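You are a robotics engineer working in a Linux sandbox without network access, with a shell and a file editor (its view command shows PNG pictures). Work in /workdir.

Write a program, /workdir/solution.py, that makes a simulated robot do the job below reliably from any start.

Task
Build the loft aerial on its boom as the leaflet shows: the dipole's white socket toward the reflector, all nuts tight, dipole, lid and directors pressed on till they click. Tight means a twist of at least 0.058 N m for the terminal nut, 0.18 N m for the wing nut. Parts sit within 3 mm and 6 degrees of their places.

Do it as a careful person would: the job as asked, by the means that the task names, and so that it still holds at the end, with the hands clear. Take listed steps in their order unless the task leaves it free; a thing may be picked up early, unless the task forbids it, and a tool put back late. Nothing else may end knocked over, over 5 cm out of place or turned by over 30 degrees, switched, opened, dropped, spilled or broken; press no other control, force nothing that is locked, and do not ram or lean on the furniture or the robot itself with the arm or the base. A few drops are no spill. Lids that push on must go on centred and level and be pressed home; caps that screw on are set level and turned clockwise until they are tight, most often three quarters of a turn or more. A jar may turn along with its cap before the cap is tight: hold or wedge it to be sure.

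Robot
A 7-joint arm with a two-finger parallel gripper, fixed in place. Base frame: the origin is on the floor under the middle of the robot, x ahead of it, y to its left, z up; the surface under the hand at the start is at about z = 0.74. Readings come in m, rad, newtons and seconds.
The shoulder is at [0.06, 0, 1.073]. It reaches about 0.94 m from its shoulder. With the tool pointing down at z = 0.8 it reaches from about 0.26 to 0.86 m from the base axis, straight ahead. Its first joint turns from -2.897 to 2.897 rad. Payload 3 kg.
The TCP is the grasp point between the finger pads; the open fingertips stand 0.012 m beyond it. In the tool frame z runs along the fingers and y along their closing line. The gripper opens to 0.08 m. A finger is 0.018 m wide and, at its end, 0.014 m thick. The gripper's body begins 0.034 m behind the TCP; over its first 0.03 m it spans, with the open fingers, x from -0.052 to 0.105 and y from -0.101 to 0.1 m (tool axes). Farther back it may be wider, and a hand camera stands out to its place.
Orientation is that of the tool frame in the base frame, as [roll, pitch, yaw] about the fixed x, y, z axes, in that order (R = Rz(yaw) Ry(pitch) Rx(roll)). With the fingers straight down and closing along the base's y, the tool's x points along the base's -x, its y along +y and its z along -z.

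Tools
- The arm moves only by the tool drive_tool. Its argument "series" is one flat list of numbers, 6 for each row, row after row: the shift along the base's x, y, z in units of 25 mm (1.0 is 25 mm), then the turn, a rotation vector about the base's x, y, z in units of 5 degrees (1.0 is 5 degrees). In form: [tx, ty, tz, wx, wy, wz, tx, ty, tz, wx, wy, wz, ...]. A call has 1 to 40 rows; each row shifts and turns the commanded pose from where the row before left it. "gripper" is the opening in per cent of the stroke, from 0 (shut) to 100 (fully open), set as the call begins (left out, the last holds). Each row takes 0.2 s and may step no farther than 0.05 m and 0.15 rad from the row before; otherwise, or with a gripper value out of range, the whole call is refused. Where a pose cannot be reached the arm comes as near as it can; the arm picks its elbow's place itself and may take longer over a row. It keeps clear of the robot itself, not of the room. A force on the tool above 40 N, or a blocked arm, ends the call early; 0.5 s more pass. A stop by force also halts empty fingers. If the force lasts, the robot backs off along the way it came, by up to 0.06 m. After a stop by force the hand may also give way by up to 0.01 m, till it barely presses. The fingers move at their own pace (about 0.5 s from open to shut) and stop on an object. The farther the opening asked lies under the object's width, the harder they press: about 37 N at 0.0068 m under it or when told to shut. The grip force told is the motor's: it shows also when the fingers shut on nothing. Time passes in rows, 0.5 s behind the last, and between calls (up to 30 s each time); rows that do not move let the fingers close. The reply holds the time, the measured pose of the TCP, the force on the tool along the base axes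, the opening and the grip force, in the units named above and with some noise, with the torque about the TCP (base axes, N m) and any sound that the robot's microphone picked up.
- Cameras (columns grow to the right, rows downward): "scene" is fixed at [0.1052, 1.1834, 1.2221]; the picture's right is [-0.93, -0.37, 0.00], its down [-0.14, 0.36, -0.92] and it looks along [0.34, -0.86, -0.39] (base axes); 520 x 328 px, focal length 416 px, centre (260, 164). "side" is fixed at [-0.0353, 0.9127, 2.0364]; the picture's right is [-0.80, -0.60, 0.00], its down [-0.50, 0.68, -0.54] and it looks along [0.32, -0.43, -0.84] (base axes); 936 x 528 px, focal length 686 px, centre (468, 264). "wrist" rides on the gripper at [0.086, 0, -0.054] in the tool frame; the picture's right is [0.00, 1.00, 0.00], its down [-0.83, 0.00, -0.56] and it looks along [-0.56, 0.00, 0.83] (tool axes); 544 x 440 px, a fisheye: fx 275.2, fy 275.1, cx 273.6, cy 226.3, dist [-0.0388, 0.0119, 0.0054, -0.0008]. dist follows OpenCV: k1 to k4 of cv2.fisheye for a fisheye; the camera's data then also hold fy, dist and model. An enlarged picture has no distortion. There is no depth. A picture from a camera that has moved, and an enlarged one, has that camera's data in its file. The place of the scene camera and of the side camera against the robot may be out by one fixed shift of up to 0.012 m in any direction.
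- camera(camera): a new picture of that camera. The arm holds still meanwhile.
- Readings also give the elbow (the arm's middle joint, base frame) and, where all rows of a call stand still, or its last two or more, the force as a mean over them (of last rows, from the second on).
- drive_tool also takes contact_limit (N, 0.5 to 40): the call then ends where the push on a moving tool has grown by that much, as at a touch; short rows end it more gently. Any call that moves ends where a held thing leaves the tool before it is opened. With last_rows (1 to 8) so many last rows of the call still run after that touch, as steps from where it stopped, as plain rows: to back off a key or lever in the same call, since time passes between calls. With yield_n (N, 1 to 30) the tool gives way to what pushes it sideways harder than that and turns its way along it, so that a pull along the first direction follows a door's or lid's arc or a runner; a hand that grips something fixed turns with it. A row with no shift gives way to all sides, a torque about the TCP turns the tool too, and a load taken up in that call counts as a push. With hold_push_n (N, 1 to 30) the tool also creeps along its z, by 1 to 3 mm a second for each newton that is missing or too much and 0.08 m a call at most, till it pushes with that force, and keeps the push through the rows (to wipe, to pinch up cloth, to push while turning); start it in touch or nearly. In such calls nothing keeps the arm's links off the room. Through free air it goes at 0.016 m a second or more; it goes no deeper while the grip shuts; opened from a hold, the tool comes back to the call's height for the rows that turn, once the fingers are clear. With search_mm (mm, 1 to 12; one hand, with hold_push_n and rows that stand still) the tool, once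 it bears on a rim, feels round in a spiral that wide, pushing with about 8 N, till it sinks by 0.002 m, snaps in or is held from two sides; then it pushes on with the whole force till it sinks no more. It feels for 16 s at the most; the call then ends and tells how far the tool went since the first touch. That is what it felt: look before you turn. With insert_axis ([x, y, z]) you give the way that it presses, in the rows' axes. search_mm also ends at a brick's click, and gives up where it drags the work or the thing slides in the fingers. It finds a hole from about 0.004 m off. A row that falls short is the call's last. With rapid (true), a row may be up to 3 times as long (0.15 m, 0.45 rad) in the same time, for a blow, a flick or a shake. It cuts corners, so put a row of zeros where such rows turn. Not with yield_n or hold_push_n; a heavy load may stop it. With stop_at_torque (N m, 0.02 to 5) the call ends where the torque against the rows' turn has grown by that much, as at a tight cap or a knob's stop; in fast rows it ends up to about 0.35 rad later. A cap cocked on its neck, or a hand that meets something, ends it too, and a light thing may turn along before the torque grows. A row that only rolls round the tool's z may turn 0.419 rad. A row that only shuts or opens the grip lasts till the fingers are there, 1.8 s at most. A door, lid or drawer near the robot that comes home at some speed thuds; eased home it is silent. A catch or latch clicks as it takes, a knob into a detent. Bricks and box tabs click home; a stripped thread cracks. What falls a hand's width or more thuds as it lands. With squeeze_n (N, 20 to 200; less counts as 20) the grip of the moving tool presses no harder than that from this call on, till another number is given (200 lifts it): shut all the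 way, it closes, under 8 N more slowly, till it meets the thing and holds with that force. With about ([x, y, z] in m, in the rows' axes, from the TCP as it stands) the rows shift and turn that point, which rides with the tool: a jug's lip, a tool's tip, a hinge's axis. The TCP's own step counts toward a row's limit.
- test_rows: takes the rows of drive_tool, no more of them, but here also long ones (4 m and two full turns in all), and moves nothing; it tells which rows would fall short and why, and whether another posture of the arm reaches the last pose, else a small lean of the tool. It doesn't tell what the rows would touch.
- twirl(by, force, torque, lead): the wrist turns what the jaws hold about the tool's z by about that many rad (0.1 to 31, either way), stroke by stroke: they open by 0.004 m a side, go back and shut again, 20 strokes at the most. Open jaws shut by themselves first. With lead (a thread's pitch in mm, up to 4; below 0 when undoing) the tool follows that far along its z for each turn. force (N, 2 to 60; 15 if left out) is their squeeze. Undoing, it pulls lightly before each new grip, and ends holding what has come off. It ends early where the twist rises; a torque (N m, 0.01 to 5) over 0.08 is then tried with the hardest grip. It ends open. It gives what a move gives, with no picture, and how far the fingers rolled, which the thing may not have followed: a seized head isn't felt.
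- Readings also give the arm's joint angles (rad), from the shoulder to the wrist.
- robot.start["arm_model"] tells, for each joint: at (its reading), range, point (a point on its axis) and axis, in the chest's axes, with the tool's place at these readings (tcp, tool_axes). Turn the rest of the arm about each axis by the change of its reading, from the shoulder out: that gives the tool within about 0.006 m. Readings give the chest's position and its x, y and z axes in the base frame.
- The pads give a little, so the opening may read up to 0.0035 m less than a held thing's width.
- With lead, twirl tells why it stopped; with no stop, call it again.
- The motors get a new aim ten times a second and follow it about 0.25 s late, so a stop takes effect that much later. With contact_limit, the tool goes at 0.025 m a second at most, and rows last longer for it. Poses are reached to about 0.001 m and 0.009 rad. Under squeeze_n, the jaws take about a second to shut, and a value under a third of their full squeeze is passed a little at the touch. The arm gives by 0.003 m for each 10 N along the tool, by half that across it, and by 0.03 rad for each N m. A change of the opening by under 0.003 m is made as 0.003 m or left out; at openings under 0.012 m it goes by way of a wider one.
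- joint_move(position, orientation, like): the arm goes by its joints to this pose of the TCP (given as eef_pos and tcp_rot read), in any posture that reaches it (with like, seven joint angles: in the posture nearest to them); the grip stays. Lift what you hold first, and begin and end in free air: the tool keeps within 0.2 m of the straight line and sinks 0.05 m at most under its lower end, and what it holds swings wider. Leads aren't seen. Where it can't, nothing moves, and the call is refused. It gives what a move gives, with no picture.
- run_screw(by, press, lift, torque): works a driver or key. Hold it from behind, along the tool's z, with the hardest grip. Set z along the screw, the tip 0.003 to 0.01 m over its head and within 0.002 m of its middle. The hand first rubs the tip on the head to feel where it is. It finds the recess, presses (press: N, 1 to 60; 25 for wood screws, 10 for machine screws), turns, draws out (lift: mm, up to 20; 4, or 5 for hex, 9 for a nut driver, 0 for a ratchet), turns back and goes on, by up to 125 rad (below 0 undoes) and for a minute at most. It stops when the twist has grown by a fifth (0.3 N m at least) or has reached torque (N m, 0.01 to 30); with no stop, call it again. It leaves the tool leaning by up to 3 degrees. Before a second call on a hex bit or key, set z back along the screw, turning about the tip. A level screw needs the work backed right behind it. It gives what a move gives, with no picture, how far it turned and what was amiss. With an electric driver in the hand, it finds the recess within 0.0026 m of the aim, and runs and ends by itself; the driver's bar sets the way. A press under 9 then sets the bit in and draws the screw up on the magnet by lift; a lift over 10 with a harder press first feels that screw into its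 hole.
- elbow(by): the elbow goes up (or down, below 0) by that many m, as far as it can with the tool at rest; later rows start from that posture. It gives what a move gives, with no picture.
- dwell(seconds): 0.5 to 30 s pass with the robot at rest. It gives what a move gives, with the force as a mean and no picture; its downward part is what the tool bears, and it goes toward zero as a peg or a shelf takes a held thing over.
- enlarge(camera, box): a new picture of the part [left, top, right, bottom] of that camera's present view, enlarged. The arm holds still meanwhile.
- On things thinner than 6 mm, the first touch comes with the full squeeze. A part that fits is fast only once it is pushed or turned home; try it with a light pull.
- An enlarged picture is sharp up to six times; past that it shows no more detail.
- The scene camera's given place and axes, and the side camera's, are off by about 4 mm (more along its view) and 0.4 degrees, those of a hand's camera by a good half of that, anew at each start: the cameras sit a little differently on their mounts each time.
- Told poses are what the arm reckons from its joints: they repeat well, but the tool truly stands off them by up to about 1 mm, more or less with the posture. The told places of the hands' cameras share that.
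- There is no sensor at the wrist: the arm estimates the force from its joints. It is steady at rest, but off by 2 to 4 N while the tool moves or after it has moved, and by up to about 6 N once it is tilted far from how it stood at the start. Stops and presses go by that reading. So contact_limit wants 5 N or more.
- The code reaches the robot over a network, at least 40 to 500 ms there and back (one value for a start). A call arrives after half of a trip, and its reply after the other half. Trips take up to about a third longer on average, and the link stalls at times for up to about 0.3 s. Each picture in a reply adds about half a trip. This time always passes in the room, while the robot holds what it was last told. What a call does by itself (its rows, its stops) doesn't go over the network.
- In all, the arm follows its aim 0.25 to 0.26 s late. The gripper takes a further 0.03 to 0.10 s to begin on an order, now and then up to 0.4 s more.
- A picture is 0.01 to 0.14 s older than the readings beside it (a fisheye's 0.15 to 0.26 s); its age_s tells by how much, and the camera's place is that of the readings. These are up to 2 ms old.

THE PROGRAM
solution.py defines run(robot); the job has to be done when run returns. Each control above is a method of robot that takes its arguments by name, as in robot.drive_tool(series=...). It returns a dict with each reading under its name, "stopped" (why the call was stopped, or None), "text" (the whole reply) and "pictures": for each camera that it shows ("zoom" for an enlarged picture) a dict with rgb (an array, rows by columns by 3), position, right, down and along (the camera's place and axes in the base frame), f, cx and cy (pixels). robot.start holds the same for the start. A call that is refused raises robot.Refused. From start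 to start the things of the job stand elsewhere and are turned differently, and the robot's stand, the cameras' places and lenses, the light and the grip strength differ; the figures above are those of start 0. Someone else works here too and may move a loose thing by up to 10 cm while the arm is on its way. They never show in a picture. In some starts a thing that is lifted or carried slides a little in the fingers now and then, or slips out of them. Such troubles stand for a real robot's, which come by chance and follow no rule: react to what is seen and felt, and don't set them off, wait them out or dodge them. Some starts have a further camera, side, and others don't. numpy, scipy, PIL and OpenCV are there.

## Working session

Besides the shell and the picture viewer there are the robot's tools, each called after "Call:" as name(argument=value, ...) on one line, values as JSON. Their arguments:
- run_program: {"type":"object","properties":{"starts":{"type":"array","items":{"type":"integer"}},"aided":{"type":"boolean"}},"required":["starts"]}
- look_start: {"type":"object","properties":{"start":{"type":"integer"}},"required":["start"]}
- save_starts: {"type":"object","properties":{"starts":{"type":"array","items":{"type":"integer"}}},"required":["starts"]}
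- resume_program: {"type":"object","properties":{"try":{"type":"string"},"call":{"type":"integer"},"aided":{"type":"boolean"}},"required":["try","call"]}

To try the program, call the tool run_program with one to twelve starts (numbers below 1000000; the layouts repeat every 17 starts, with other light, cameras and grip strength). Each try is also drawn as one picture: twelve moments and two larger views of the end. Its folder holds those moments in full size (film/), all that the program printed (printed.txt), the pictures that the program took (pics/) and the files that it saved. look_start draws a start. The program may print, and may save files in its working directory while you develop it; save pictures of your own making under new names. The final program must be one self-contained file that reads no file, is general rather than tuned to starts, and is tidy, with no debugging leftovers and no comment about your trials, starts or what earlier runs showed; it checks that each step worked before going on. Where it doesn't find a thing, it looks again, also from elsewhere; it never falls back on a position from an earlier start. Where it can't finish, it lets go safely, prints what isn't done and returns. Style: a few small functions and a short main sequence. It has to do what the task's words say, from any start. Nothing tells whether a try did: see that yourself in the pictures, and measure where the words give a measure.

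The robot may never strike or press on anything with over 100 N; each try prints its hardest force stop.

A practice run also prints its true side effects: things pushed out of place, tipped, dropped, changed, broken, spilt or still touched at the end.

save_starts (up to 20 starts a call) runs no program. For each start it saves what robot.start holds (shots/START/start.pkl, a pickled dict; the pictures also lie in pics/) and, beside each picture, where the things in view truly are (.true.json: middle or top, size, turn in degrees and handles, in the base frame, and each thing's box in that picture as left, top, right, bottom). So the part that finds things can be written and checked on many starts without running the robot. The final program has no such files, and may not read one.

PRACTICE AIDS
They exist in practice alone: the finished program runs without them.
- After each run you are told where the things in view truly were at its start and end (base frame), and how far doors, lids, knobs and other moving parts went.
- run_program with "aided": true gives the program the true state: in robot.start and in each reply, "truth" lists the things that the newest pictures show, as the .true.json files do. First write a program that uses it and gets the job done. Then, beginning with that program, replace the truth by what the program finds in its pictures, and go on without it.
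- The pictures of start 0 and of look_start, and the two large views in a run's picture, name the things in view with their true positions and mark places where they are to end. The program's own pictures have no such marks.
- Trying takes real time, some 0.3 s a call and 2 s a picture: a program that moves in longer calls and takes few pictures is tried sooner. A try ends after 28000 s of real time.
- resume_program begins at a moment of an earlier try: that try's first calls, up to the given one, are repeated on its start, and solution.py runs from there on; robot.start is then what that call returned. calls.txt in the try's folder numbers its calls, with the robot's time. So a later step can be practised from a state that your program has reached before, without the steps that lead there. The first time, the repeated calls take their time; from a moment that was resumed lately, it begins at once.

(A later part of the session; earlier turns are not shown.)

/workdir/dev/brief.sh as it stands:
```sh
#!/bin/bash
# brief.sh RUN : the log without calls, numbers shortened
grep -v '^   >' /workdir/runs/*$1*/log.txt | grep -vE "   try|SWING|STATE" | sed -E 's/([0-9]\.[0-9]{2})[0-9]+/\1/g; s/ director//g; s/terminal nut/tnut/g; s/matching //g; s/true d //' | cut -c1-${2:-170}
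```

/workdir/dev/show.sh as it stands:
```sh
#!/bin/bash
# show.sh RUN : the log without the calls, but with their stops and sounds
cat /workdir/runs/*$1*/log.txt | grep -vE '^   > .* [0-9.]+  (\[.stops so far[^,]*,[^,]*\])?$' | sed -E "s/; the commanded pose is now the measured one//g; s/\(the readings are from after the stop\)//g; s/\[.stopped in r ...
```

```bash
cd /workdir; sed -i 's#/workdir/runs/$1\*/log.txt#/workdir/runs/*$1*/log.txt#' dev/brief.sh dev/show.sh; for n in 204 207; do echo "=== $n"; dev/brief.sh 027_start$n | tail -24; done; grep -h "force on the tool\|40 N\|blocked" runs/027_start204/log.txt runs/027_start208/log.txt | cut -c1-300
```

```text
=== 204
  File "solution.py", line 1554, in advance
    return prepare(arm, bench, part)
  File "solution.py", line 1353, in prepare
    take(arm, bench, moved, grasp, source)
    ~~~~^^^^^^^^^^^^^^^^^^^^^^^^^^^^^^^^^^
  File "solution.py", line 1297, in take
    travel(arm, bench.room(), source.empty[-1], source.posture)
    ~~~~~~^^^^^^^^^^^^^^^^^^^^^^^^^^^^^^^^^^^^^^^^^^^^^^^^^^^^^
  File "solution.py", line 756, in travel
    arm.swing(middle[-1], ends[1])
    ~~~~~~~~~^^^^^^^^^^^^^^^^^^^^^
  File "solution.py", line 633, in swing
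    self.call("joint_move", position=goal[:3, 3].tolist(), like=posture.tolist(),
    ~~~~~~~~~^^^^^^^^^^^^^^^^^^^^^^^^^^^^^^^^^^^^^^^^^^^^^^^^^^^^^^^^^^^^^^^^^^^^
              orientation=Rotation.from_matrix(goal[:3, :3]).as_euler("xyz").tolist())
              ^^^^^^^^^^^^^^^^^^^^^^^^^^^^^^^^^^^^^^^^^^^^^^^^^^^^^^^^^^^^^^^^^^^^^^^^
  File "solution.py", line 1625, in call
    r = _call(self, name, **k)
  File "solution.py", line 595, in call
    except self.robot.Refused as refusal:
        raise Trouble(f"the robot refused a move ({refusal})") from refusal
TypeError: catching classes that do not inherit from BaseException is not allowed

END calls 208
=== 207
    prepare(arm, bench, part)
    ~~~~~~~^^^^^^^^^^^^^^^^^^
  File "solution.py", line 1353, in prepare
    take(arm, bench, moved, grasp, source)
    ~~~~^^^^^^^^^^^^^^^^^^^^^^^^^^^^^^^^^^
  File "solution.py", line 1297, in take
    travel(arm, bench.room(), source.empty[-1], source.posture)
    ~~~~~~^^^^^^^^^^^^^^^^^^^^^^^^^^^^^^^^^^^^^^^^^^^^^^^^^^^^^
  File "solution.py", line 756, in travel
    arm.swing(middle[-1], ends[1])
    ~~~~~~~~~^^^^^^^^^^^^^^^^^^^^^
  File "solution.py", line 633, in swing
    self.call("joint_move", position=goal[:3, 3].tolist(), like=posture.tolist(),
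    ~~~~~~~~~^^^^^^^^^^^^^^^^^^^^^^^^^^^^^^^^^^^^^^^^^^^^^^^^^^^^^^^^^^^^^^^^^^^^
              orientation=Rotation.from_matrix(goal[:3, :3]).as_euler("xyz").tolist())
              ^^^^^^^^^^^^^^^^^^^^^^^^^^^^^^^^^^^^^^^^^^^^^^^^^^^^^^^^^^^^^^^^^^^^^^^^
  File "solution.py", line 1625, in call
    r = _call(self, name, **k)
  File "solution.py", line 595, in call
    except self.robot.Refused as refusal:
        raise Trouble(f"the robot refused a move ({refusal})") from refusal
TypeError: catching classes that do not inherit from BaseException is not allowed

END calls 84
   > 219.5 drive_tool {'series': 4, 'gripper': 0.0, 'squeeze_n': 60} p [0.3083, 0.1445, 0.7552] F [-0.2, -0.3, -1.1] Tz 0.1 w 0.0067 26.0 stopped in row 1: the force on the tool passed its limit at 40 N (the readings are from after the stop); the commanded pose is now the measured one ['stops so far
   > 222.0 drive_tool {'series': 6, 'contact_limit': 12} p [0.308, 0.1439, 0.79] F [-0.6, 0.9, -1.6] Tz 0.04 w 0.0083 0.0  ['stops so far: 1, the hardest at 40 N']
   > 227.5 drive_tool {'series': 23} p [0.6541, -0.1861, 0.8705] F [-0.8, -0.3, -2.7] Tz 0.01 w 0.0083 0.0  ['stops so far: 1, the hardest at 40 N']
   > 228.9 joint_move {} p [0.6541, -0.1862, 0.8705] F [0.5, 1.6, -1.5] Tz -0.06 w 0.0083 0.0  ['stops so far: 1, the hardest at 40 N']
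   > 230.3 drive_tool {'series': 3} p [0.6549, -0.1858, 0.7907] F [0.2, -0.4, -0.2] Tz -0.09 w 0.0083 0.0  ['stops so far: 1, the hardest at 40 N']
   > 232.7 drive_tool {'series': 2, 'contact_limit': 8} p [0.6544, -0.1857, 0.758] F [0.8, -0.1, -1.5] Tz 0.04 w 0.0083 0.0  ['stops so far: 1, the hardest at 40 N']
   > 234.0 drive_tool {'series': 2, 'contact_limit': 6} p [0.6547, -0.1856, 0.7551] F [0.7, 0.3, -1.7] Tz 0.03 w 0.0083 0.1  ['stops so far: 1, the hardest at 40 N']
   > 235.9 drive_tool {'series': 4, 'gripper': 25.5} p [0.6546, -0.1856, 0.7551] F [-0.1, 1.2, -2.2] Tz 0.08 w 0.0203 0.2  ['stops so far: 1, the hardest at 40 N']
   > 238.1 drive_tool {'series': 2, 'contact_limit': 12} p [0.6553, -0.1774, 0.7902] F [0.5, -0.5, -2.7] Tz -0.12 w 0.0203 0.0  ['stops so far: 1, the hardest at 40 N']
   > 247.2 drive_tool {'series': 40} p [0.5773, 0.5396, 1.052] F [-0.6, 0.6, -1.2] Tz 0.01 w 0.0203 0.1  ['stops so far: 1, the hardest at 40 N']
   > 249.8 drive_tool {'series': 9} p [0.4101, 0.6944, 1.05] F [-0.8, 0.0, -2.2] Tz -0.04 w 0.0203 0.1  ['stops so far: 1, the hardest at 40 N']
   > 251.7 joint_move {} p [0.4093, 0.6941, 1.0509] F [-0.3, -0.1, -1.9] Tz -0.07 w 0.0203 0.1  ['stops so far: 1, the hardest at 40 N']
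   > 252.9 drive_tool {'series': 2} p [0.4083, 0.695, 0.9958] F [-0.9, -0.9, -1.4] Tz 0.07 w 0.0203 0.1  ['stops so far: 1, the hardest at 40 N']
   > 255.6 drive_tool {'series': 4, 'gripper': 39.75} p [0.4084, 0.6947, 0.9954] F [-0.3, -1.1, -1.5] Tz 0.09 w 0.0323 0.0  ['stops so far: 1, the hardest at 40 N']
   > 261.3 drive_tool {'series': 24} p [0.455, 0.6941, 0.8114] F [0.1, -0.2, -1.5] Tz -0.06 w 0.0323 0.0  ['stops so far: 1, the hardest at 40 N']
   > 262.3 drive_tool {'series': 1} p [0.4546, 0.6941, 0.811] F [0.1, -0.1, -1.1] Tz -0.08 w 0.0323 0.1  ['stops so far: 1, the hardest at 40 N']
   > 265.2 drive_tool {'series': 2, 'contact_limit': 8} p [0.4589, 0.7056, 0.7759] F [-1.0, -0.4, -0.9] Tz -0.04 w 0.0323 0.1  ['stops so far: 1, the hardest at 40 N']
   > 266.2 drive_tool {'series': 1, 'contact_limit': 8} p [0.4588, 0.7056, 0.7759] F [-0.9, -0.4, -0.7] Tz -0.03 w 0.0323 0.0  ['stops so far: 1, the hardest at 40 N']
   > 267.2 drive_tool {'series': 1, 'contact_limit': 8} p [0.4588, 0.7056, 0.7759] F [-0.9, -0.3, -0.6] Tz -0.04 w 0.0323 0.1  ['stops so far: 1, the hardest at 40 N']
   > 268.2 drive_tool {'series': 1, 'contact_limit': 8} p [0.4603, 0.7054, 0.7768] F [-0.5, -0.6, -2.1] Tz -0.03 w 0.0323 0.0  ['stops so far: 1, the hardest at 40 N']
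   > 269.2 drive_tool {'series': 1, 'contact_limit': 8} p [0.4594, 0.7056, 0.7765] F [0.4, -0.6, 0.0] Tz 0.07 w 0.0323 0.1  ['stops so far: 1, the hardest at 40 N']
   > 271.1 drive_tool {'series': 4, 'gripper': 0.0, 'squeeze_n': 60} p [0.4594, 0.7054, 0.776] F [-0.5, -0.2, 0.5] Tz 0.02 w 0.0195 25.3  ['stops so far: 1, the hardest at 40 N']
   > 273.6 drive_tool {'series': 6, 'contact_limit': 12} p [0.4592, 0.7054, 0.8105] F [-1.1, -0.8, -2.6] Tz -0.21 w 0.0195 26.4  ['stops so far: 1, the hardest at 40 N']
   > 278.0 drive_tool {'series': 18} p [0.2714, 0.4566, 0.8695] F [-0.3, 0.1, -2.2] Tz 0.04 w 0.0195 26.1  ['stops so far: 1, the hardest at 40 N']
   > 279.3 drive_tool {'series': 2} p [0.2724, 0.4568, 0.8103] F [-0.1, 0.4, -2.1] Tz -0.02 w 0.0195 26.0  ['stops so far: 1, the hardest at 40 N']
   > 281.6 drive_tool {'series': 2, 'contact_limit': 8} p [0.2719, 0.4573, 0.7789] F [0.3, 0.5, -2.4] Tz -0.02 w 0.0195 26.5  ['stops so far: 1, the hardest at 40 N']
   > 282.8 drive_tool {'series': 2, 'contact_limit': 6} p [0.2718, 0.4573, 0.7762] F [-0.2, -0.9, -2.4] Tz 0.03 w 0.0195 26.1  ['stops so far: 1, the hardest at 40 N']
   > 284.6 drive_tool {'series': 4, 'gripper': 39.75} p [0.2718, 0.4573, 0.776] F [-0.1, -0.8, -1.6] Tz 0.03 w 0.0315 0.1  ['stops so far: 1, the hardest at 40 N']
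   > 286.9 drive_tool {'series': 2, 'contact_limit': 12} p [0.2651, 0.4612, 0.81] F [-1.1, 0.6, -1.0] Tz -0.04 w 0.0315 0.0  ['stops so far: 1, the hardest at 40 N']
   > 290.6 drive_tool {'series': 14} p [0.3135, 0.4025, 0.9951] F [-1.0, -1.6, 0.7] Tz -0.13 w 0.0315 0.1  ['stops so far: 1, the hardest at 40 N']
   > 293.0 joint_move {} p [0.3141, 0.4017, 0.9955] F [-0.5, -0.4, -0.2] Tz -0.08 w 0.0315 0.1  ['stops so far: 1, the hardest at 40 N']
   > 294.0 drive_tool {'series': 1} p [0.3141, 0.4017, 0.9957] F [-0.5, -0.3, -0.2] Tz -0.08 w 0.0315 0.1  ['stops so far: 1, the hardest at 40 N']
   > 296.9 drive_tool {'series': 4, 'gripper': 18.0} p [0.3141, 0.4017, 0.9956] F [-0.5, -0.3, -0.2] Tz -0.06 w 0.0146 0.2  ['stops so far: 1, the hardest at 40 N']
   > 305.8 drive_tool {'series': 40} p [0.3123, 0.4317, 0.8883] F [0.1, -0.4, -0.6] Tz -0.01 w 0.0146 0.0  ['stops so far: 1, the hardest at 40 N']
   > 308.1 drive_tool {'series': 7} p [0.3059, 0.44, 0.8703] F [0.5, -0.1, -0.5] Tz 0.09 w 0.0146 0.1  ['stops so far: 1, the hardest at 40 N']
   > 309.1 drive_tool {'series': 1} p [0.3061, 0.4407, 0.8539] F [-0.9, -1.3, -0.2] Tz -0.08 w 0.0146 0.1  ['stops so far: 1, the hardest at 40 N']
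   > 311.9 drive_tool {'series': 2, 'contact_limit': 8} p [0.3036, 0.4386, 0.8188] F [0.2, -0.7, -1.0] Tz -0.04 w 0.0146 0.0  ['stops so far: 1, the hardest at 40 N']
   > 312.9 drive_tool {'series': 1, 'contact_limit': 8} p [0.3035, 0.4386, 0.8188] F [0.7, -0.6, -1.1] Tz -0.04 w 0.0146 0.1  ['stops so far: 1, the hardest at 40 N']
   > 313.9 drive_tool {'series': 1, 'contact_limit': 8} p [0.3035, 0.4387, 0.8188] F [0.5, -0.5, -1.1] Tz -0.05 w 0.0146 0.0  ['stops so far: 1, the hardest at 40 N']
   > 314.9 drive_tool {'series': 1, 'contact_limit': 8} p [0.304, 0.4391, 0.818] F [0.3, -0.6, -0.9] Tz 0.03 w 0.0146 0.0  ['stops so far: 1, the hardest at 40 N']
   > 316.8 drive_tool {'series': 4, 'gripper': 0.0, 'squeeze_n': 60} p [0.304, 0.4392, 0.8177] F [0.1, -0.6, -0.3] Tz 0.03 w 0.0019 26.4  ['stops so far: 1, the hardest at 40 N']
   > 319.2 drive_tool {'series': 6, 'contact_limit': 12} p [0.3039, 0.4388, 0.8539] F [-1.1, -1.0, -2.2] Tz -0.03 w 0.0019 26.1  ['stops so far: 1, the hardest at 40 N']
   > 328.2 drive_tool {'series': 40} p [0.4115, 0.5046, 0.9222] F [-0.4, -0.8, -1.7] Tz -0.07 w 0.0019 26.1  ['stops so far: 1, the hardest at 40 N']
   > 329.6 drive_tool {'series': 3} p [0.42, 0.5085, 0.9215] F [-1.0, -0.3, -2.6] Tz 0.03 w 0.0019 25.9  ['stops so far: 1, the hardest at 40 N']
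   > 331.0 joint_move {} p [0.42, 0.5088, 0.9202] F [-0.4, -0.4, -2.4] Tz -0.09 w 0.0019 26.1  ['stops so far: 1, the hardest at 40 N']
   > 332.0 drive_tool {'series': 1} p [0.4191, 0.5083, 0.9044] F [0.8, -0.9, -1.9] Tz -0.06 w 0.0019 25.6  ['stops so far: 1, the hardest at 40 N']
   > 333.6 drive_tool {'series': 1, 'contact_limit': 8} p [0.4204, 0.5079, 0.9] F [-0.6, -0.4, -1.5] Tz 0.06 w 0.0019 26.2  ['stops so far: 1, the hardest at 40 N']
   > 335.0 drive_tool {'series': 3, 'contact_limit': 8} p [0.4205, 0.5082, 0.8976] F [-0.8, -0.5, 0.1] Tz -0.05 w 0.0019 26.3 stopped in row 2: the force on the tool changed by as much as was asked; the commanded pose now lies on the row's line, as far along as the tool got ['stops so far: 1, the ha
   > 336.3 drive_tool {'series': 15, 'contact_limit': 6} p [0.4204, 0.5082, 0.8976] F [-1.1, -0.9, 0.7] Tz -0.06 w 0.0019 25.9 stopped in row 3: the force on the tool changed by as much as was asked; the commanded pose now lies on the row's line, as far along as the tool got ['stops so far: 1, the h
   > 342.8 drive_tool {'series': 5, 'hold_push_n': 10, 'search_mm': 3} p [0.4226, 0.5094, 0.8574] F [-0.9, -0.9, -1.4] Tz -0.04 w 0.0019 26.1 stopped in row 5: it sank and bears again, or is held from two sides; the commanded pose is now the measured one ['the tool went since the first touch: [0.001
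   > 344.3 drive_tool {'series': 2, 'contact_limit': 6} p [0.4225, 0.5095, 0.8574] F [-0.7, -1.2, -0.1] Tz 0.02 w 0.0019 26.0 stopped in row 2: the force on the tool changed by as much as was asked; the commanded pose now lies on the row's line, as far along as the tool got ['stops so far: 1, the ha
   > 345.9 drive_tool {'series': 4, 'gripper': 17.5} p [0.4225, 0.5095, 0.8574] F [-0.4, -0.8, -0.7] Tz 0.02 w 0.0139 0.0  ['stops so far: 1, the hardest at 40 N']
   > 348.5 drive_tool {'series': 5, 'contact_limit': 12} p [0.4226, 0.5092, 0.9027] F [1.5, -0.7, -1.7] Tz -0.05 w 0.0139 0.0  ['stops so far: 1, the hardest at 40 N']
   > 354.4 drive_tool {'series': 11} p [0.5579, 0.3896, 0.9204] F [0.0, 0.1, -0.5] Tz -0.13 w 0.0139 0.0  ['stops so far: 1, the hardest at 40 N']
   > 355.6 drive_tool {'series': 2} p [0.5588, 0.3899, 0.8554] F [0.2, -0.2, 1.0] Tz -0.09 w 0.0139 0.1  ['stops so far: 1, the hardest at 40 N']
   > 359.2 drive_tool {'series': 4, 'gripper': 58.24999999999999} p [0.5586, 0.3898, 0.8551] F [-0.5, -0.1, 1.1] Tz -0.08 w 0.0469 0.0  ['stops so far: 1, the hardest at 40 N']
   > 361.2 drive_tool {'series': 6} p [0.5362, 0.4065, 0.7898] F [0.1, -0.8, 0.5] Tz -0.06 w 0.0469 0.1  ['stops so far: 1, the hardest at 40 N']
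   > 362.2 drive_tool {'series': 1} p [0.5363, 0.4067, 0.7902] F [0.1, -0.9, 0.6] Tz -0.07 w 0.0469 0.0  ['stops so far: 1, the hardest at 40 N']
   > 365.0 drive_tool {'series': 2, 'contact_limit': 8} p [0.53, 0.4089, 0.7552] F [0.3, -0.4, 0.2] Tz -0.11 w 0.0469 0.0  ['stops so far: 1, the hardest at 40 N']
   > 366.1 drive_tool {'series': 1, 'contact_limit': 8} p [0.53, 0.4088, 0.7552] F [0.5, 0.0, 0.3] Tz -0.07 w 0.0469 0.0  ['stops so far: 1, the hardest at 40 N']
   > 367.1 drive_tool {'series': 1, 'contact_limit': 8} p [0.5311, 0.4094, 0.7555] F [-0.8, -1.2, 1.0] Tz -0.06 w 0.0469 0.0  ['stops so far: 1, the hardest at 40 N']
   > 368.1 drive_tool {'series': 1, 'contact_limit': 8} p [0.5301, 0.4084, 0.7553] F [-0.3, 0.4, 0.0] Tz -0.03 w 0.0469 0.1  ['stops so far: 1, the hardest at 40 N']
   > 369.3 drive_tool {'series': 1, 'contact_limit': 8} p [0.5302, 0.4085, 0.7553] F [-0.2, 0.5, 0.1] Tz -0.03 w 0.0469 0.1  ['stops so far: 1, the hardest at 40 N']
   > 371.1 drive_tool {'series': 4, 'gripper': 0.0, 'squeeze_n': 60} p [0.5302, 0.4085, 0.7553] F [-0.3, 0.4, -0.1] Tz 0.0 w 0.0328 26.3  ['stops so far: 1, the hardest at 40 N']
   > 373.6 drive_tool {'series': 6, 'contact_limit': 12} p [0.5301, 0.4089, 0.7906] F [0.3, 0.6, -0.2] Tz -0.12 w 0.0328 26.2  ['stops so far: 1, the hardest at 40 N']
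   > 377.5 drive_tool {'series': 15} p [0.239, 0.3905, 0.8705] F [0.2, -1.0, 0.3] Tz 0.05 w 0.0328 25.7  ['stops so far: 1, the hardest at 40 N']
   > 378.9 drive_tool {'series': 3} p [0.2396, 0.3915, 0.7901] F [-0.9, -0.1, 0.4] Tz -0.09 w 0.0328 26.1  ['stops so far: 1, the hardest at 40 N']
   > 381.2 drive_tool {'series': 2, 'contact_limit': 8} p [0.2393, 0.3904, 0.7583] F [-0.1, -0.8, 0.0] Tz -0.09 w 0.0328 26.4  ['stops so far: 1, the hardest at 40 N']
   > 382.4 drive_tool {'series': 2, 'contact_limit': 6} p [0.2395, 0.3904, 0.7552] F [-0.9, 0.0, 0.8] Tz -0.11 w 0.0328 25.7  ['stops so far: 1, the hardest at 40 N']
   > 384.2 drive_tool {'series': 4, 'gripper': 58.24999999999999} p [0.2395, 0.3904, 0.7552] F [-0.7, 0.1, 0.7] Tz -0.11 w 0.0467 0.1  ['stops so far: 1, the hardest at 40 N']
   > 386.4 drive_tool {'series': 2, 'contact_limit': 12} p [0.2474, 0.3901, 0.7897] F [0.2, -0.2, -0.9] Tz -0.19 w 0.0467 0.0  ['stops so far: 1, the hardest at 40 N']
   > 388.3 drive_tool {'series': 5} p [0.298, 0.3723, 0.8441] F [-1.2, -0.8, -0.9] Tz -0.2 w 0.0467 0.0  ['stops so far: 1, the hardest at 40 N']
   > 389.4 drive_tool {'series': 1} p [0.2976, 0.3722, 0.844] F [-0.9, -0.8, -0.6] Tz -0.17 w 0.0467 0.1  ['stops so far: 1, the hardest at 40 N']
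   > 392.4 drive_tool {'series': 4, 'gripper': 58.24999999999999} p [0.2976, 0.3722, 0.844] F [-0.9, -0.8, -0.4] Tz -0.17 w 0.0467 0.1  ['stops so far: 1, the hardest at 40 N']
   > 401.2 drive_tool {'series': 40} p [0.2275, 0.3725, 0.7906] F [0.0, -0.2, -3.9] Tz 0.06 w 0.0467 0.1  ['stops so far: 1, the hardest at 40 N']
   > 403.0 drive_tool {'series': 5} p [0.2185, 0.3945, 0.7911] F [-0.1, -0.5, -4.1] Tz 0.13 w 0.0467 0.1  ['stops so far: 1, the hardest at 40 N']
< truncated lines 127-140 >
...7561] F [0.9, -1.3, -0.3] Tz 0.43 w 0.0467 0.0 stopped in row 2: the force on the tool passed its limit at 40 N (the readings are from after the stop); the commanded pose is now the measured one ['stops so far: 1, the harde
   > 174.3 drive_tool {'series': 4, 'gripper': 0.0, 'squeeze_n': 60} p [0.1936, 0.5605, 0.756] F [0.9, -1.2, -0.4] Tz 0.42 w 0.0125 43.8  ['stops so far: 1, the hardest at 40 N']
   > 176.7 drive_tool {'series': 6, 'contact_limit': 12} p [0.1773, 0.5517, 0.7901] F [3.4, -1.0, 0.0] Tz 0.1 w 0.0125 44.4  ['stops so far: 1, the hardest at 40 N']
   > 178.9 drive_tool {'series': 8} p [0.1466, 0.4116, 0.7911] F [1.8, -1.5, -0.5] Tz 0.2 w 0.0125 43.7  ['stops so far: 1, the hardest at 40 N']
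   > 179.7 drive_tool {'series': 1} p [0.1468, 0.4118, 0.7908] F [2.2, -1.0, -0.9] Tz 0.19 w 0.0125 44.6  ['stops so far: 1, the hardest at 40 N']
   > 181.8 drive_tool {'series': 2, 'contact_limit': 8} p [0.1465, 0.4117, 0.7584] F [2.8, -1.8, -0.8] Tz 0.35 w 0.0125 44.1  ['stops so far: 1, the hardest at 40 N']
   > 182.8 drive_tool {'series': 2, 'contact_limit': 6} p [0.1466, 0.4118, 0.7554] F [1.1, -1.9, 0.1] Tz 0.39 w 0.0125 43.8  ['stops so far: 1, the hardest at 40 N']
   > 184.3 drive_tool {'series': 4, 'gripper': 58.76018551688668} p [0.1466, 0.4118, 0.7554] F [1.3, -1.8, -0.3] Tz 0.38 w 0.0467 0.1  ['stops so far: 1, the hardest at 40 N']
   > 186.7 drive_tool {'series': 2, 'contact_limit': 12} p [0.1275, 0.4153, 0.7898] F [1.4, -2.3, -1.5] Tz 0.23 w 0.0467 0.0  ['stops so far: 1, the hardest at 40 N']
   > 190.7 drive_tool {'series': 10} p [0.3015, 0.5611, 0.9022] F [1.1, -1.3, -0.8] Tz 0.17 w 0.0467 0.1  ['stops so far: 1, the hardest at 40 N']
   > 191.5 drive_tool {'series': 1} p [0.3016, 0.5608, 0.9022] F [1.9, -1.6, -0.8] Tz 0.19 w 0.0467 0.0  ['stops so far: 1, the hardest at 40 N']
   > 193.8 drive_tool {'series': 4, 'gripper': 25.5} p [0.3016, 0.5608, 0.9022] F [2.0, -1.5, -0.7] Tz 0.18 w 0.0205 0.1  ['stops so far: 1, the hardest at 40 N']
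   > 197.8 drive_tool {'series': 17} p [0.3636, 0.5662, 0.7881] F [0.0, -0.6, -1.0] Tz 0.32 w 0.0205 0.0  ['stops so far: 1, the hardest at 40 N']
   > 198.6 drive_tool {'series': 1} p [0.3635, 0.5662, 0.788] F [0.1, -0.8, -1.4] Tz 0.34 w 0.0205 0.1  ['stops so far: 1, the hardest at 40 N']
   > 200.7 drive_tool {'series': 2, 'contact_limit': 8} p [0.3639, 0.564, 0.7532] F [0.8, -0.2, 0.6] Tz 0.22 w 0.0205 0.0  ['stops so far: 1, the hardest at 40 N']
   > 201.5 drive_tool {'series': 1, 'contact_limit': 8} p [0.3639, 0.5639, 0.7531] F [1.0, -0.1, 0.8] Tz 0.22 w 0.0205 0.0  ['stops so far: 1, the hardest at 40 N']
   > 203.0 drive_tool {'series': 4, 'gripper': 0.0, 'squeeze_n': 60} p [0.3639, 0.5639, 0.7531] F [0.8, -0.7, 1.0] Tz 0.25 w 0.0065 43.9  ['stops so far: 1, the hardest at 40 N']
   > 206.3 drive_tool {'series': 8, 'contact_limit': 12} p [0.3856, 0.584, 0.788] F [0.7, 0.0, -0.4] Tz -0.04 w 0.0065 43.8  ['stops so far: 1, the hardest at 40 N']
   > 210.5 drive_tool {'series': 18} p [0.6804, 0.1876, 0.8207] F [1.1, -0.2, 0.7] Tz 0.23 w 0.0065 44.0  ['stops so far: 1, the hardest at 40 N']
   > 211.3 drive_tool {'series': 1} p [0.6807, 0.1871, 0.7885] F [0.0, -1.3, 0.3] Tz 0.22 w 0.0065 44.3  ['stops so far: 1, the hardest at 40 N']
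   > 213.3 drive_tool {'series': 2, 'contact_limit': 8} p [0.6795, 0.1868, 0.7558] F [0.6, 0.0, -0.3] Tz 0.3 w 0.0065 44.0  ['stops so far: 1, the hardest at 40 N']
   > 214.3 drive_tool {'series': 2, 'contact_limit': 6} p [0.6798, 0.1869, 0.753] F [-0.2, 0.0, 1.6] Tz 0.27 w 0.0065 43.9  ['stops so far: 1, the hardest at 40 N']
   > 215.9 drive_tool {'series': 4, 'gripper': 25.5} p [0.6797, 0.1869, 0.753] F [0.7, -0.1, -0.8] Tz 0.28 w 0.0205 0.0  ['stops so far: 1, the hardest at 40 N']
   > 217.9 drive_tool {'series': 2, 'contact_limit': 12} p [0.6789, 0.1869, 0.7876] F [1.7, -0.2, -0.5] Tz -0.01 w 0.0205 0.0  ['stops so far: 1, the hardest at 40 N']
   > 226.8 drive_tool {'series': 40} p [0.0272, 0.7516, 0.9856] F [1.1, 0.1, -0.3] Tz 0.3 w 0.0205 0.1  ['stops so far: 1, the hardest at 40 N']
   > 228.0 drive_tool {'series': 3} p [-0.0494, 0.7503, 1.0022] F [0.9, 0.2, 1.0] Tz 0.18 w 0.0205 0.1  ['stops so far: 1, the hardest at 40 N']
   > 229.2 joint_move {} p [-0.0495, 0.7498, 1.0029] F [0.7, -0.6, 1.5] Tz 0.19 w 0.0205 0.1  ['stops so far: 1, the hardest at 40 N']
   > 230.0 drive_tool {'series': 1} p [-0.0491, 0.7511, 1.003] F [0.6, -1.0, 0.7] Tz 0.17 w 0.0205 0.0  ['stops so far: 1, the hardest at 40 N']
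   > 232.1 drive_tool {'series': 4, 'gripper': 18.0} p [-0.0491, 0.7511, 1.003] F [0.7, -0.4, 0.1] Tz 0.27 w 0.0144 0.1  ['stops so far: 1, the hardest at 40 N']
   > 239.7 drive_tool {'series': 35} p [-0.0146, 0.784, 0.87] F [0.9, -0.7, 0.3] Tz 0.46 w 0.0144 0.1  ['stops so far: 1, the hardest at 40 N']
   > 241.1 joint_move {} p [-0.0143, 0.7835, 0.8702] F [-0.1, -0.5, -0.3] Tz 0.36 w 0.0144 0.0  ['stops so far: 1, the hardest at 40 N']
   > 242.6 drive_tool {'series': 1} p [-0.0152, 0.7839, 0.853] F [0.6, -0.9, -0.2] Tz 0.25 w 0.0144 0.1  ['stops so far: 1, the hardest at 40 N']
   > 245.5 drive_tool {'series': 2, 'contact_limit': 8} p [-0.0147, 0.7863, 0.8184] F [0.1, 0.3, 0.5] Tz 0.45 w 0.0144 0.1  ['stops so far: 1, the hardest at 40 N']
   > 246.2 drive_tool {'series': 1, 'contact_limit': 8} p [-0.0147, 0.7863, 0.8184] F [0.1, 0.3, 0.5] Tz 0.44 w 0.0144 0.1  ['stops so far: 1, the hardest at 40 N']
   > 247.1 drive_tool {'series': 1, 'contact_limit': 8} p [-0.0147, 0.7863, 0.8183] F [0.0, 0.4, 0.6] Tz 0.44 w 0.0144 0.1  ['stops so far: 1, the hardest at 40 N']
   > 247.8 drive_tool {'series': 1, 'contact_limit': 8} p [-0.013, 0.7867, 0.8182] F [0.4, -0.2, 1.4] Tz 0.23 w 0.0144 0.0  ['stops so far: 1, the hardest at 40 N']
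   > 248.6 drive_tool {'series': 1, 'contact_limit': 8} p [-0.0145, 0.7864, 0.8196] F [0.7, -0.5, -0.4] Tz 0.3 w 0.0144 0.2  ['stops so far: 1, the hardest at 40 N']
   > 250.2 drive_tool {'series': 4, 'gripper': 0.0, 'squeeze_n': 60} p [-0.0144, 0.7862, 0.8191] F [0.5, 0.3, 0.1] Tz 0.22 w 0.0019 44.0  ['stops so far: 1, the hardest at 40 N']
   > 252.4 drive_tool {'series': 6, 'contact_limit': 12} p [-0.0144, 0.7866, 0.8537] F [0.9, -0.2, -1.1] Tz 0.28 w 0.0019 43.8  ['stops so far: 1, the hardest at 40 N']
   > 259.8 drive_tool {'series': 34} p [0.1153, 0.6927, 0.9211] F [0.5, 0.7, -1.0] Tz 0.2 w 0.0019 44.2  ['stops so far: 1, the hardest at 40 N']
   > 261.3 joint_move {} p [0.1146, 0.692, 0.9206] F [0.6, -0.8, -1.2] Tz 0.13 w 0.0019 44.1  ['stops so far: 1, the hardest at 40 N']
   > 262.1 drive_tool {'series': 1} p [0.115, 0.6911, 0.9055] F [1.7, -0.1, -0.2] Tz 0.32 w 0.0019 43.9  ['stops so far: 1, the hardest at 40 N']
   > 263.0 drive_tool {'series': 1, 'contact_limit': 8} p [0.1155, 0.6905, 0.902] F [0.7, 0.3, -0.9] Tz 0.28 w 0.0019 44.2  ['stops so far: 1, the hardest at 40 N']
   > 263.7 drive_tool {'series': 1, 'contact_limit': 8} p [0.1155, 0.6904, 0.9017] F [0.7, 0.2, -1.0] Tz 0.27 w 0.0019 43.6  ['stops so far: 1, the hardest at 40 N']
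   > 264.5 drive_tool {'series': 1, 'contact_limit': 8} p [0.1147, 0.6911, 0.9023] F [0.8, -0.4, -1.2] Tz 0.27 w 0.0019 43.8  ['stops so far: 1, the hardest at 40 N']
   > 265.3 drive_tool {'series': 1, 'contact_limit': 8} p [0.1161, 0.6913, 0.9018] F [-0.7, 0.0, -1.0] Tz 0.37 w 0.0019 43.3  ['stops so far: 1, the hardest at 40 N']
   > 266.5 drive_tool {'series': 3, 'contact_limit': 8} p [0.1156, 0.6913, 0.8988] F [0.5, -0.1, 0.8] Tz 0.28 w 0.0019 44.1 stopped in row 2: the force on the tool changed by as much as was asked; the commanded pose now lies on the row's line, as far along as the tool got ['stops so far: 1, the hard
   > 267.6 drive_tool {'series': 15, 'contact_limit': 6} p [0.1156, 0.6914, 0.8988] F [0.1, -0.2, 0.2] Tz 0.29 w 0.0019 44.0 stopped in row 3: the force on the tool changed by as much as was asked; the commanded pose now lies on the row's line, as far along as the tool got ['stops so far: 1, the har
   > 273.0 drive_tool {'series': 5, 'hold_push_n': 10, 'search_mm': 3} p [0.1135, 0.6911, 0.859] F [0.4, -0.2, 0.4] Tz 0.25 w 0.0019 44.5 stopped in row 5: it sank and bears again, or is held from two sides; the commanded pose is now the measured one ['the tool went since the first touch: [-0.002, -
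   > 274.0 drive_tool {'series': 2, 'contact_limit': 6} p [0.1134, 0.6913, 0.859] F [0.4, -2.1, 5.9] Tz 0.23 w 0.0019 44.3  ['stops so far: 1, the hardest at 40 N']
   > 276.1 drive_tool {'series': 4, 'gripper': 17.5} p [0.1134, 0.6912, 0.859] F [0.5, 0.0, 0.5] Tz 0.24 w 0.0137 0.1  ['stops so far: 1, the hardest at 40 N']
   > 278.4 drive_tool {'series': 5, 'contact_limit': 12} p [0.1135, 0.691, 0.9005] F [1.7, 0.1, -1.1] Tz 0.09 w 0.0137 0.0  ['stops so far: 1, the hardest at 40 N']
   > 285.1 drive_tool {'series': 18} p [-0.0242, 0.597, 0.9206] F [1.5, -0.5, -2.5] Tz 0.07 w 0.0137 0.1  ['stops so far: 1, the hardest at 40 N']
   > 286.2 drive_tool {'series': 2} p [-0.0249, 0.5964, 0.8511] F [0.8, -1.3, -0.4] Tz 0.39 w 0.0137 0.1  ['stops so far: 1, the hardest at 40 N']
   > 291.0 drive_tool {'series': 14} p [-0.055, 0.5538, 0.8086] F [3.5, -1.7, 0.1] Tz 0.37 w 0.0137 0.1  ['stops so far: 1, the hardest at 40 N']
   > 291.8 drive_tool {'series': 1} p [-0.055, 0.5539, 0.8087] F [3.5, -1.5, 0.3] Tz 0.38 w 0.0137 0.0  ['stops so far: 1, the hardest at 40 N']
   > 295.3 drive_tool {'series': 2, 'contact_limit': 15} p [-0.0549, 0.5537, 0.8486] F [3.0, -1.5, -1.0] Tz 0.14 w 0.0137 0.1  ['stops so far: 1, the hardest at 40 N']
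   > 297.7 drive_tool {'series': 9} p [-0.0294, 0.5989, 0.8515] F [1.5, -1.4, 1.2] Tz 0.13 w 0.0137 0.0  ['stops so far: 1, the hardest at 40 N']
   > 298.5 drive_tool {'series': 1} p [-0.0292, 0.5988, 0.8503] F [1.8, -0.5, 0.8] Tz 0.16 w 0.0137 0.0  ['stops so far: 1, the hardest at 40 N']
   > 301.8 drive_tool {'series': 2, 'contact_limit': 15} p [-0.0294, 0.599, 0.8913] F [1.0, -1.2, -0.7] Tz 0.09 w 0.0137 0.1  ['stops so far: 1, the hardest at 40 N']
   > 303.0 drive_tool {'series': 3} p [-0.0303, 0.5992, 0.8514] F [0.9, -1.9, -0.1] Tz 0.38 w 0.0137 0.0  ['stops so far: 1, the hardest at 40 N']
   > 303.8 drive_tool {'series': 1} p [-0.03, 0.5989, 0.851] F [1.2, -1.0, 0.3] Tz 0.31 w 0.0137 0.1  ['stops so far: 1, the hardest at 40 N']
   > 307.1 drive_tool {'series': 2, 'contact_limit': 15} p [-0.0302, 0.5988, 0.8904] F [0.6, -0.6, -1.0] Tz 0.04 w 0.0137 0.0  ['stops so far: 1, the hardest at 40 N']
   > 308.3 drive_tool {'series': 3} p [-0.0296, 0.5989, 0.8508] F [2.6, -1.0, -0.9] Tz 0.22 w 0.0137 0.1  ['stops so far: 1, the hardest at 40 N']
   > 309.1 drive_tool {'series': 1} p [-0.0295, 0.5988, 0.8509] F [2.6, -1.1, -1.1] Tz 0.23 w 0.0137 0.0  ['stops so far: 1, the hardest at 40 N']
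   > 312.3 drive_tool {'series': 2, 'contact_limit': 15} p [-0.0297, 0.5989, 0.8909] F [1.3, -1.7, -1.1] Tz 0.16 w 0.0137 0.1  ['stops so far: 1, the hardest at 40 N']
   > 313.6 drive_tool {'series': 3} p [-0.0296, 0.5992, 0.8507] F [0.5, -0.1, 1.0] Tz 0.23 w 0.0137 0.0  ['stops so far: 1, the hardest at 40 N']
   > 314.3 drive_tool {'series': 1} p [-0.0299, 0.599, 0.8508] F [1.0, -0.4, 0.8] Tz 0.22 w 0.0137 0.1  ['stops so far: 1, the hardest at 40 N']
   > 317.5 drive_tool {'series': 2, 'contact_limit': 15} p [-0.0301, 0.5989, 0.891] F [2.0, -0.8, -0.7] Tz 0.08 w 0.0137 0.0  ['stops so far: 1, the hardest at 40 N']
   > 318.8 drive_tool {'series': 3} p [-0.0305, 0.5991, 0.8507] F [1.2, -0.6, 0.6] Tz 0.43 w 0.0137 0.1  ['stops so far: 1, the hardest at 40 N']
   > 319.5 drive_tool {'series': 1} p [-0.0304, 0.5991, 0.8508] F [1.2, -0.8, 0.6] Tz 0.44 w 0.0137 0.0  ['stops so far: 1, the hardest at 40 N']
   > 322.7 drive_tool {'series': 2, 'contact_limit': 15} p [-0.0295, 0.599, 0.8909] F [0.2, -0.5, -0.4] Tz 0.14 w 0.0137 0.0  ['stops so far: 1, the hardest at 40 N']
   > 323.9 drive_tool {'series': 2} p [-0.0295, 0.599, 0.8503] F [1.5, -2.5, 0.3] Tz 0.3 w 0.0137 0.1  ['stops so far: 1, the hardest at 40 N']
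   > 324.6 drive_tool {'series': 1} p [-0.0294, 0.5992, 0.8505] F [1.3, -2.6, 0.8] Tz 0.29 w 0.0137 0.1  ['stops so far: 1, the hardest at 40 N']
   > 327.8 drive_tool {'series': 2, 'contact_limit': 15} p [-0.0298, 0.5992, 0.8904] F [1.7, -1.2, -1.5] Tz 0.18 w 0.0137 0.0  ['stops so far: 1, the hardest at 40 N']
   > 329.0 drive_tool {'series': 3} p [-0.0303, 0.5993, 0.85] F [1.1, -1.5, 0.9] Tz 0.44 w 0.0137 0.2  ['stops so far: 1, the hardest at 40 N']
   > 330.0 drive_tool {'series': 1} p [-0.0302, 0.5993, 0.8505] F [1.2, -1.3, 0.9] Tz 0.44 w 0.0137 0.3  ['stops so far: 1, the hardest at 40 N']
   > 333.2 drive_tool {'series': 2, 'contact_limit': 15} p [-0.03, 0.5996, 0.891] F [0.3, -0.6, -0.9] Tz 0.03 w 0.0137 0.1  ['stops so far: 1, the hardest at 40 N']
   > 334.4 drive_tool {'series': 3} p [-0.0298, 0.5999, 0.8502] F [2.0, -0.1, 0.3] Tz 0.29 w 0.0137 0.1  ['stops so far: 1, the hardest at 40 N']
   > 335.2 drive_tool {'series': 1} p [-0.0298, 0.5998, 0.8505] F [2.0, -0.1, 0.3] Tz 0.29 w 0.0137 0.1  ['stops so far: 1, the hardest at 40 N']
   > 338.4 drive_tool {'series': 2, 'contact_limit': 15} p [-0.03, 0.5994, 0.891] F [1.7, -2.1, -0.9] Tz 0.21 w 0.0137 0.1  ['stops so far: 1, the hardest at 40 N']
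   > 339.6 drive_tool {'series': 3} p [-0.0296, 0.5995, 0.8508] F [2.1, -2.4, 0.4] Tz 0.36 w 0.0137 0.0  ['stops so far: 1, the hardest at 40 N']
   > 340.4 drive_tool {'series': 1} p [-0.0295, 0.5994, 0.8509] F [2.1, -2.5, 0.4] Tz 0.36 w 0.0137 0.1  ['stops so far: 1, the hardest at 40 N']
   > 343.5 drive_tool {'series': 2, 'contact_limit': 15} p [-0.0297, 0.5996, 0.8911] F [0.6, -0.9, -0.8] Tz 0.15 w 0.0137 0.1  ['stops so far: 1, the hardest at 40 N']
   > 344.9 drive_tool {'series': 3} p [-0.0297, 0.599, 0.8506] F [1.0, -1.3, 0.7] Tz 0.23 w 0.0137 0.0  ['stops so far: 1, the hardest at 40 N']
   > 345.7 drive_tool {'series': 1} p [-0.0297, 0.5994, 0.8508] F [0.6, -1.1, 1.1] Tz 0.25 w 0.0137 0.1  ['stops so far: 1, the hardest at 40 N']
   > 348.9 drive_tool {'series': 2, 'contact_limit': 15} p [-0.0295, 0.599, 0.8907] F [0.3, -0.2, -0.6] Tz 0.12 w 0.0137 0.0  ['stops so far: 1, the hardest at 40 N']
   > 349.9 drive_tool {'series': 2} p [-0.0296, 0.5994, 0.8509] F [1.2, -2.2, -1.3] Tz 0.36 w 0.0137 0.0  ['stops so far: 1, the hardest at 40 N']
   > 350.6 drive_tool {'series': 1} p [-0.0295, 0.5993, 0.8506] F [1.9, -2.0, -1.6] Tz 0.39 w 0.0137 0.1  ['stops so far: 1, the hardest at 40 N']
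   > 353.9 drive_tool {'series': 2, 'contact_limit': 15} p [-0.0297, 0.5993, 0.8906] F [1.5, -0.1, -1.2] Tz -0.01 w 0.0137 0.1  ['stops so far: 1, the hardest at 40 N']
   > 358.4 drive_tool {'series': 3, 'contact_limit': 15} p [-0.0293, 0.5991, 0.9896] F [1.5, -1.1, 0.0] Tz 0.05 w 0.0137 0.1  ['stops so far: 1, the hardest at 40 N']
   > 360.1 drive_tool {'series': 4, 'gripper': 100.0} p [-0.0292, 0.5991, 0.9896] F [1.5, -1.1, -0.1] Tz 0.04 w 0.0798 0.0  ['stops so far: 1, the hardest at 40 N']
```

```bash
cd /workdir; echo "=== 208"; dev/brief.sh 027_start208 | sed -n '/STEP 0/,$p' | head -60
```

```text
=== 208
==== STEP 0 reflector t 63.7
locate 15 wing nut as wing nut True q 0.92 sight 0.99 edges 0.99 moved 1.77 up 0.03 [[0.8, 0.8, 0.3] tilt 90 yaw -161.0 vs -161.6]
PREP wing nut hold 1 twist 0 margin 0.00 lean 34.0 -49.93 to [0.07, -0.15]
standoff 16 0.69 [3.95, -8.96, 0.32] 2.49 [[4.7, -8.2, 0.4] tilt 90 yaw -161.0 vs -161.4]
gripped 0.0 34.2 [-0.22, -0.01, -0.21]
TROUBLE the grip on the wing nut missed
locate 17 dipole as dipole True q 0.90 sight 0.99 edges 0.87 moved 1.06 up 1.0 [[0.3, -0.9, 0.4] tilt 0 yaw -125.0 vs -124.7]
PREP dipole hold 0 twist 0 margin 0.00 lean 0.0 0.0 to [0.49, 0.11]
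standoff 18 0.80 [1.00, -2.19, 0.00] 0.60 [[1.3, -3.0, 0.4] tilt 0 yaw -125.0 vs -124.1]
gripped 69.9 69.6 [-0.49, 0.11, 0.36]
down [0.12, 0.34, 0.36]
locate 19 tnut as tnut True q 0.91 sight 0.99 edges 0.87 moved 1.03 up -0.0 [[0.7, 0.8, 0.5] tilt 90 yaw 94.0 vs 93.9]
PREP tnut hold 6 twist 41.07 margin 0.00 lean -30.0 -30.0 to [0.15, -0.16]
standoff 20 0.0 [0.0, 0.0, 0.0] 0.0 [[46.7, -28.2, 0.5] tilt 90 yaw 79.0 vs 93.9]
TROUBLE the tnut is not where it was
locate 21 tnut as yellow False q 0.47 sight 0.00 edges 0.66 moved 68.82 up 0.0 [[-115.5, 306.8, 0.3] tilt 90 yaw 37.0 vs 122.0]
found tnut 0.84 0.99 0.96 [[-0.2, -1.1, 0.5] tilt 90 yaw 78.0 vs 79.3]
survey 22 missing []
locate 23 tnut as tnut True q 0.79 sight 0.99 edges 0.98 moved 1.50 up -0.0 [[0.8, -2.2, 0.5] tilt 90 yaw 78.0 vs 78.4]
PREP tnut hold 6 twist 41.48 margin 0.00 lean -50.0 -50.0 to [0.16, -0.17]
standoff 24 0.93 [-0.68, -0.07, 0.00] 0.06 [[0.1, -2.3, 0.5] tilt 90 yaw 78.0 vs 78.4]
gripped 12.5 14.0 [-0.37, -0.83, 0.25]
down [0.00, 0.22, -0.34]
locate 25 blue as blue True q 0.78 sight 0.99 edges 0.88 moved 0.79 up 0.0 [[-0.2, -1.2, 0.3] tilt 90 yaw 132.0 vs 131.9]
PREP blue hold 6 twist 0 margin 0.00 lean 0.0 0.0 to [0.69, 0.02]
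standoff 26 0.78 [-0.12, -2.00, 0.00] 0.08 [[-0.3, -3.2, 0.3] tilt 90 yaw 132.0 vs 132.0]
gripped 6.5 8.0 [0.32, 0.07, -0.03]
down [-0.87, 0.44, -0.13]
locate 27 reflector as reflector True q 0.85 sight 0.99 edges 0.77 moved 2.82 up 1.0 [[1.4, -0.6, 0.4] tilt 0 yaw 144.0 vs 143.9]
MOUNT reflector hold 0 margin 0.00 q7 -2.41
standoff 28 0.89 [0.10, 2.54, 0.00] 0.06 [[1.5, 1.9, 0.4] tilt 0 yaw 144.0 vs 143.9]
gripped 1.9 2.0 [-0.06, -0.08, 0.66]
in hand 29 reflector 0.82 [-0.41, 0.06, -0.58] [-0.59, 0.02, -0.11] [[0.5, -2.5, 0.1] tilt 1 yaw -45.0 vs -45.1]
seat 0.91 [-0.33, 0.61, -0.49]
   where [-0.15, 0.41, 39.62]
   where [-0.22, 0.48, 39.62]
   where [-0.91, -1.02, 0.48]
   where [-1.20, -0.95, 0.39]
seated 30 reflector 0.91 [-0.02, -0.56, 1.59] [0.07, -0.37, 0.02] [[0.9, -0.6, 0.4] tilt 0 yaw -45.0 vs -45.1]
==== STEP 1 wing nut t 278.4
locate 31 wing nut as wing nut False q 0.38 sight 0.22 edges 0.45 moved 32.10 up -0.00 [[21.6, -11.8, 0.3] tilt 90 yaw -34.0 vs -24.0]
found wing nut 0.70 0.93 0.68 [[1.6, -1.1, 0.3] tilt 90 yaw -34.0 vs -31.3]
locate 32 wing nut as wing nut True q 0.83 sight 0.99 edges 0.86 moved 0.43 up 0.00 [[1.3, -1.4, 0.3] tilt 90 yaw -34.0 vs -27.1]
TROUBLE the hand cannot get at the wing nut
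locate 33 wing nut as wing nut True q 0.82 sight 0.98 edges 0.85 moved 0.45 up 0.02 [[0.9, -1.2, 0.3] tilt 90 yaw -34.0 vs -34.1]
TROUBLE the hand cannot get at the wing nut
locate 34 wing nut as wing nut True q 0.83 sight 0.98 edges 0.87 moved 0.14 up 0.02 [[1.0, -1.3, 0.3] tilt 90 yaw -34.0 vs -34.3]
TROUBLE the hand cannot get at the wing nut
locate 35 wing nut as wing nut True q 0.82 sight 0.98 edges 0.81 moved 0.34 up 0.02 [[0.7, -1.1, 0.3] tilt 90 yaw -34.0 vs -34.4]
TROUBLE the hand cannot get at the wing nut
locate 36 wing nut as wing nut True q 0.83 sight 0.99 edges 0.87 moved 0.11 up 0.02 [[0.8, -1.1, 0.3] tilt 90 yaw -34.0 vs -33.9]
TROUBLE the hand cannot get at the wing nut
locate 37 wing nut as wing nut True q 0.83 sight 0.99 edges 0.83 moved 0.06 up 0.02 [[0.9, -1.1, 0.3] tilt 90 yaw -34.0 vs -34.6]
TROUBLE the hand cannot get at the wing nut
locate 38 wing nut as wing nut True q 0.82 sight 0.99 edges 0.83 moved 0.19 up 0.02 [[0.7, -1.1, 0.3] tilt 90 yaw -34.0 vs -34.2]
TROUBLE the hand cannot get at the wing nut
locate 39 wing nut as wing nut True q 0.83 sight 0.99 edges 0.83 moved 0.10 up 0.02 [[0.7, -1.0, 0.3] tilt 90 yaw -34.0 vs -34.1]
TROUBLE the hand cannot get at the wing nut
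locate 40 wing nut as wing nut True q 0.83 sight 0.99 edges 0.81 moved 0.28 up 0.02 [[0.9, -1.3, 0.3] tilt 90 yaw -34.0 vs -34.3]
TROUBLE the hand cannot get at the wing nut
```

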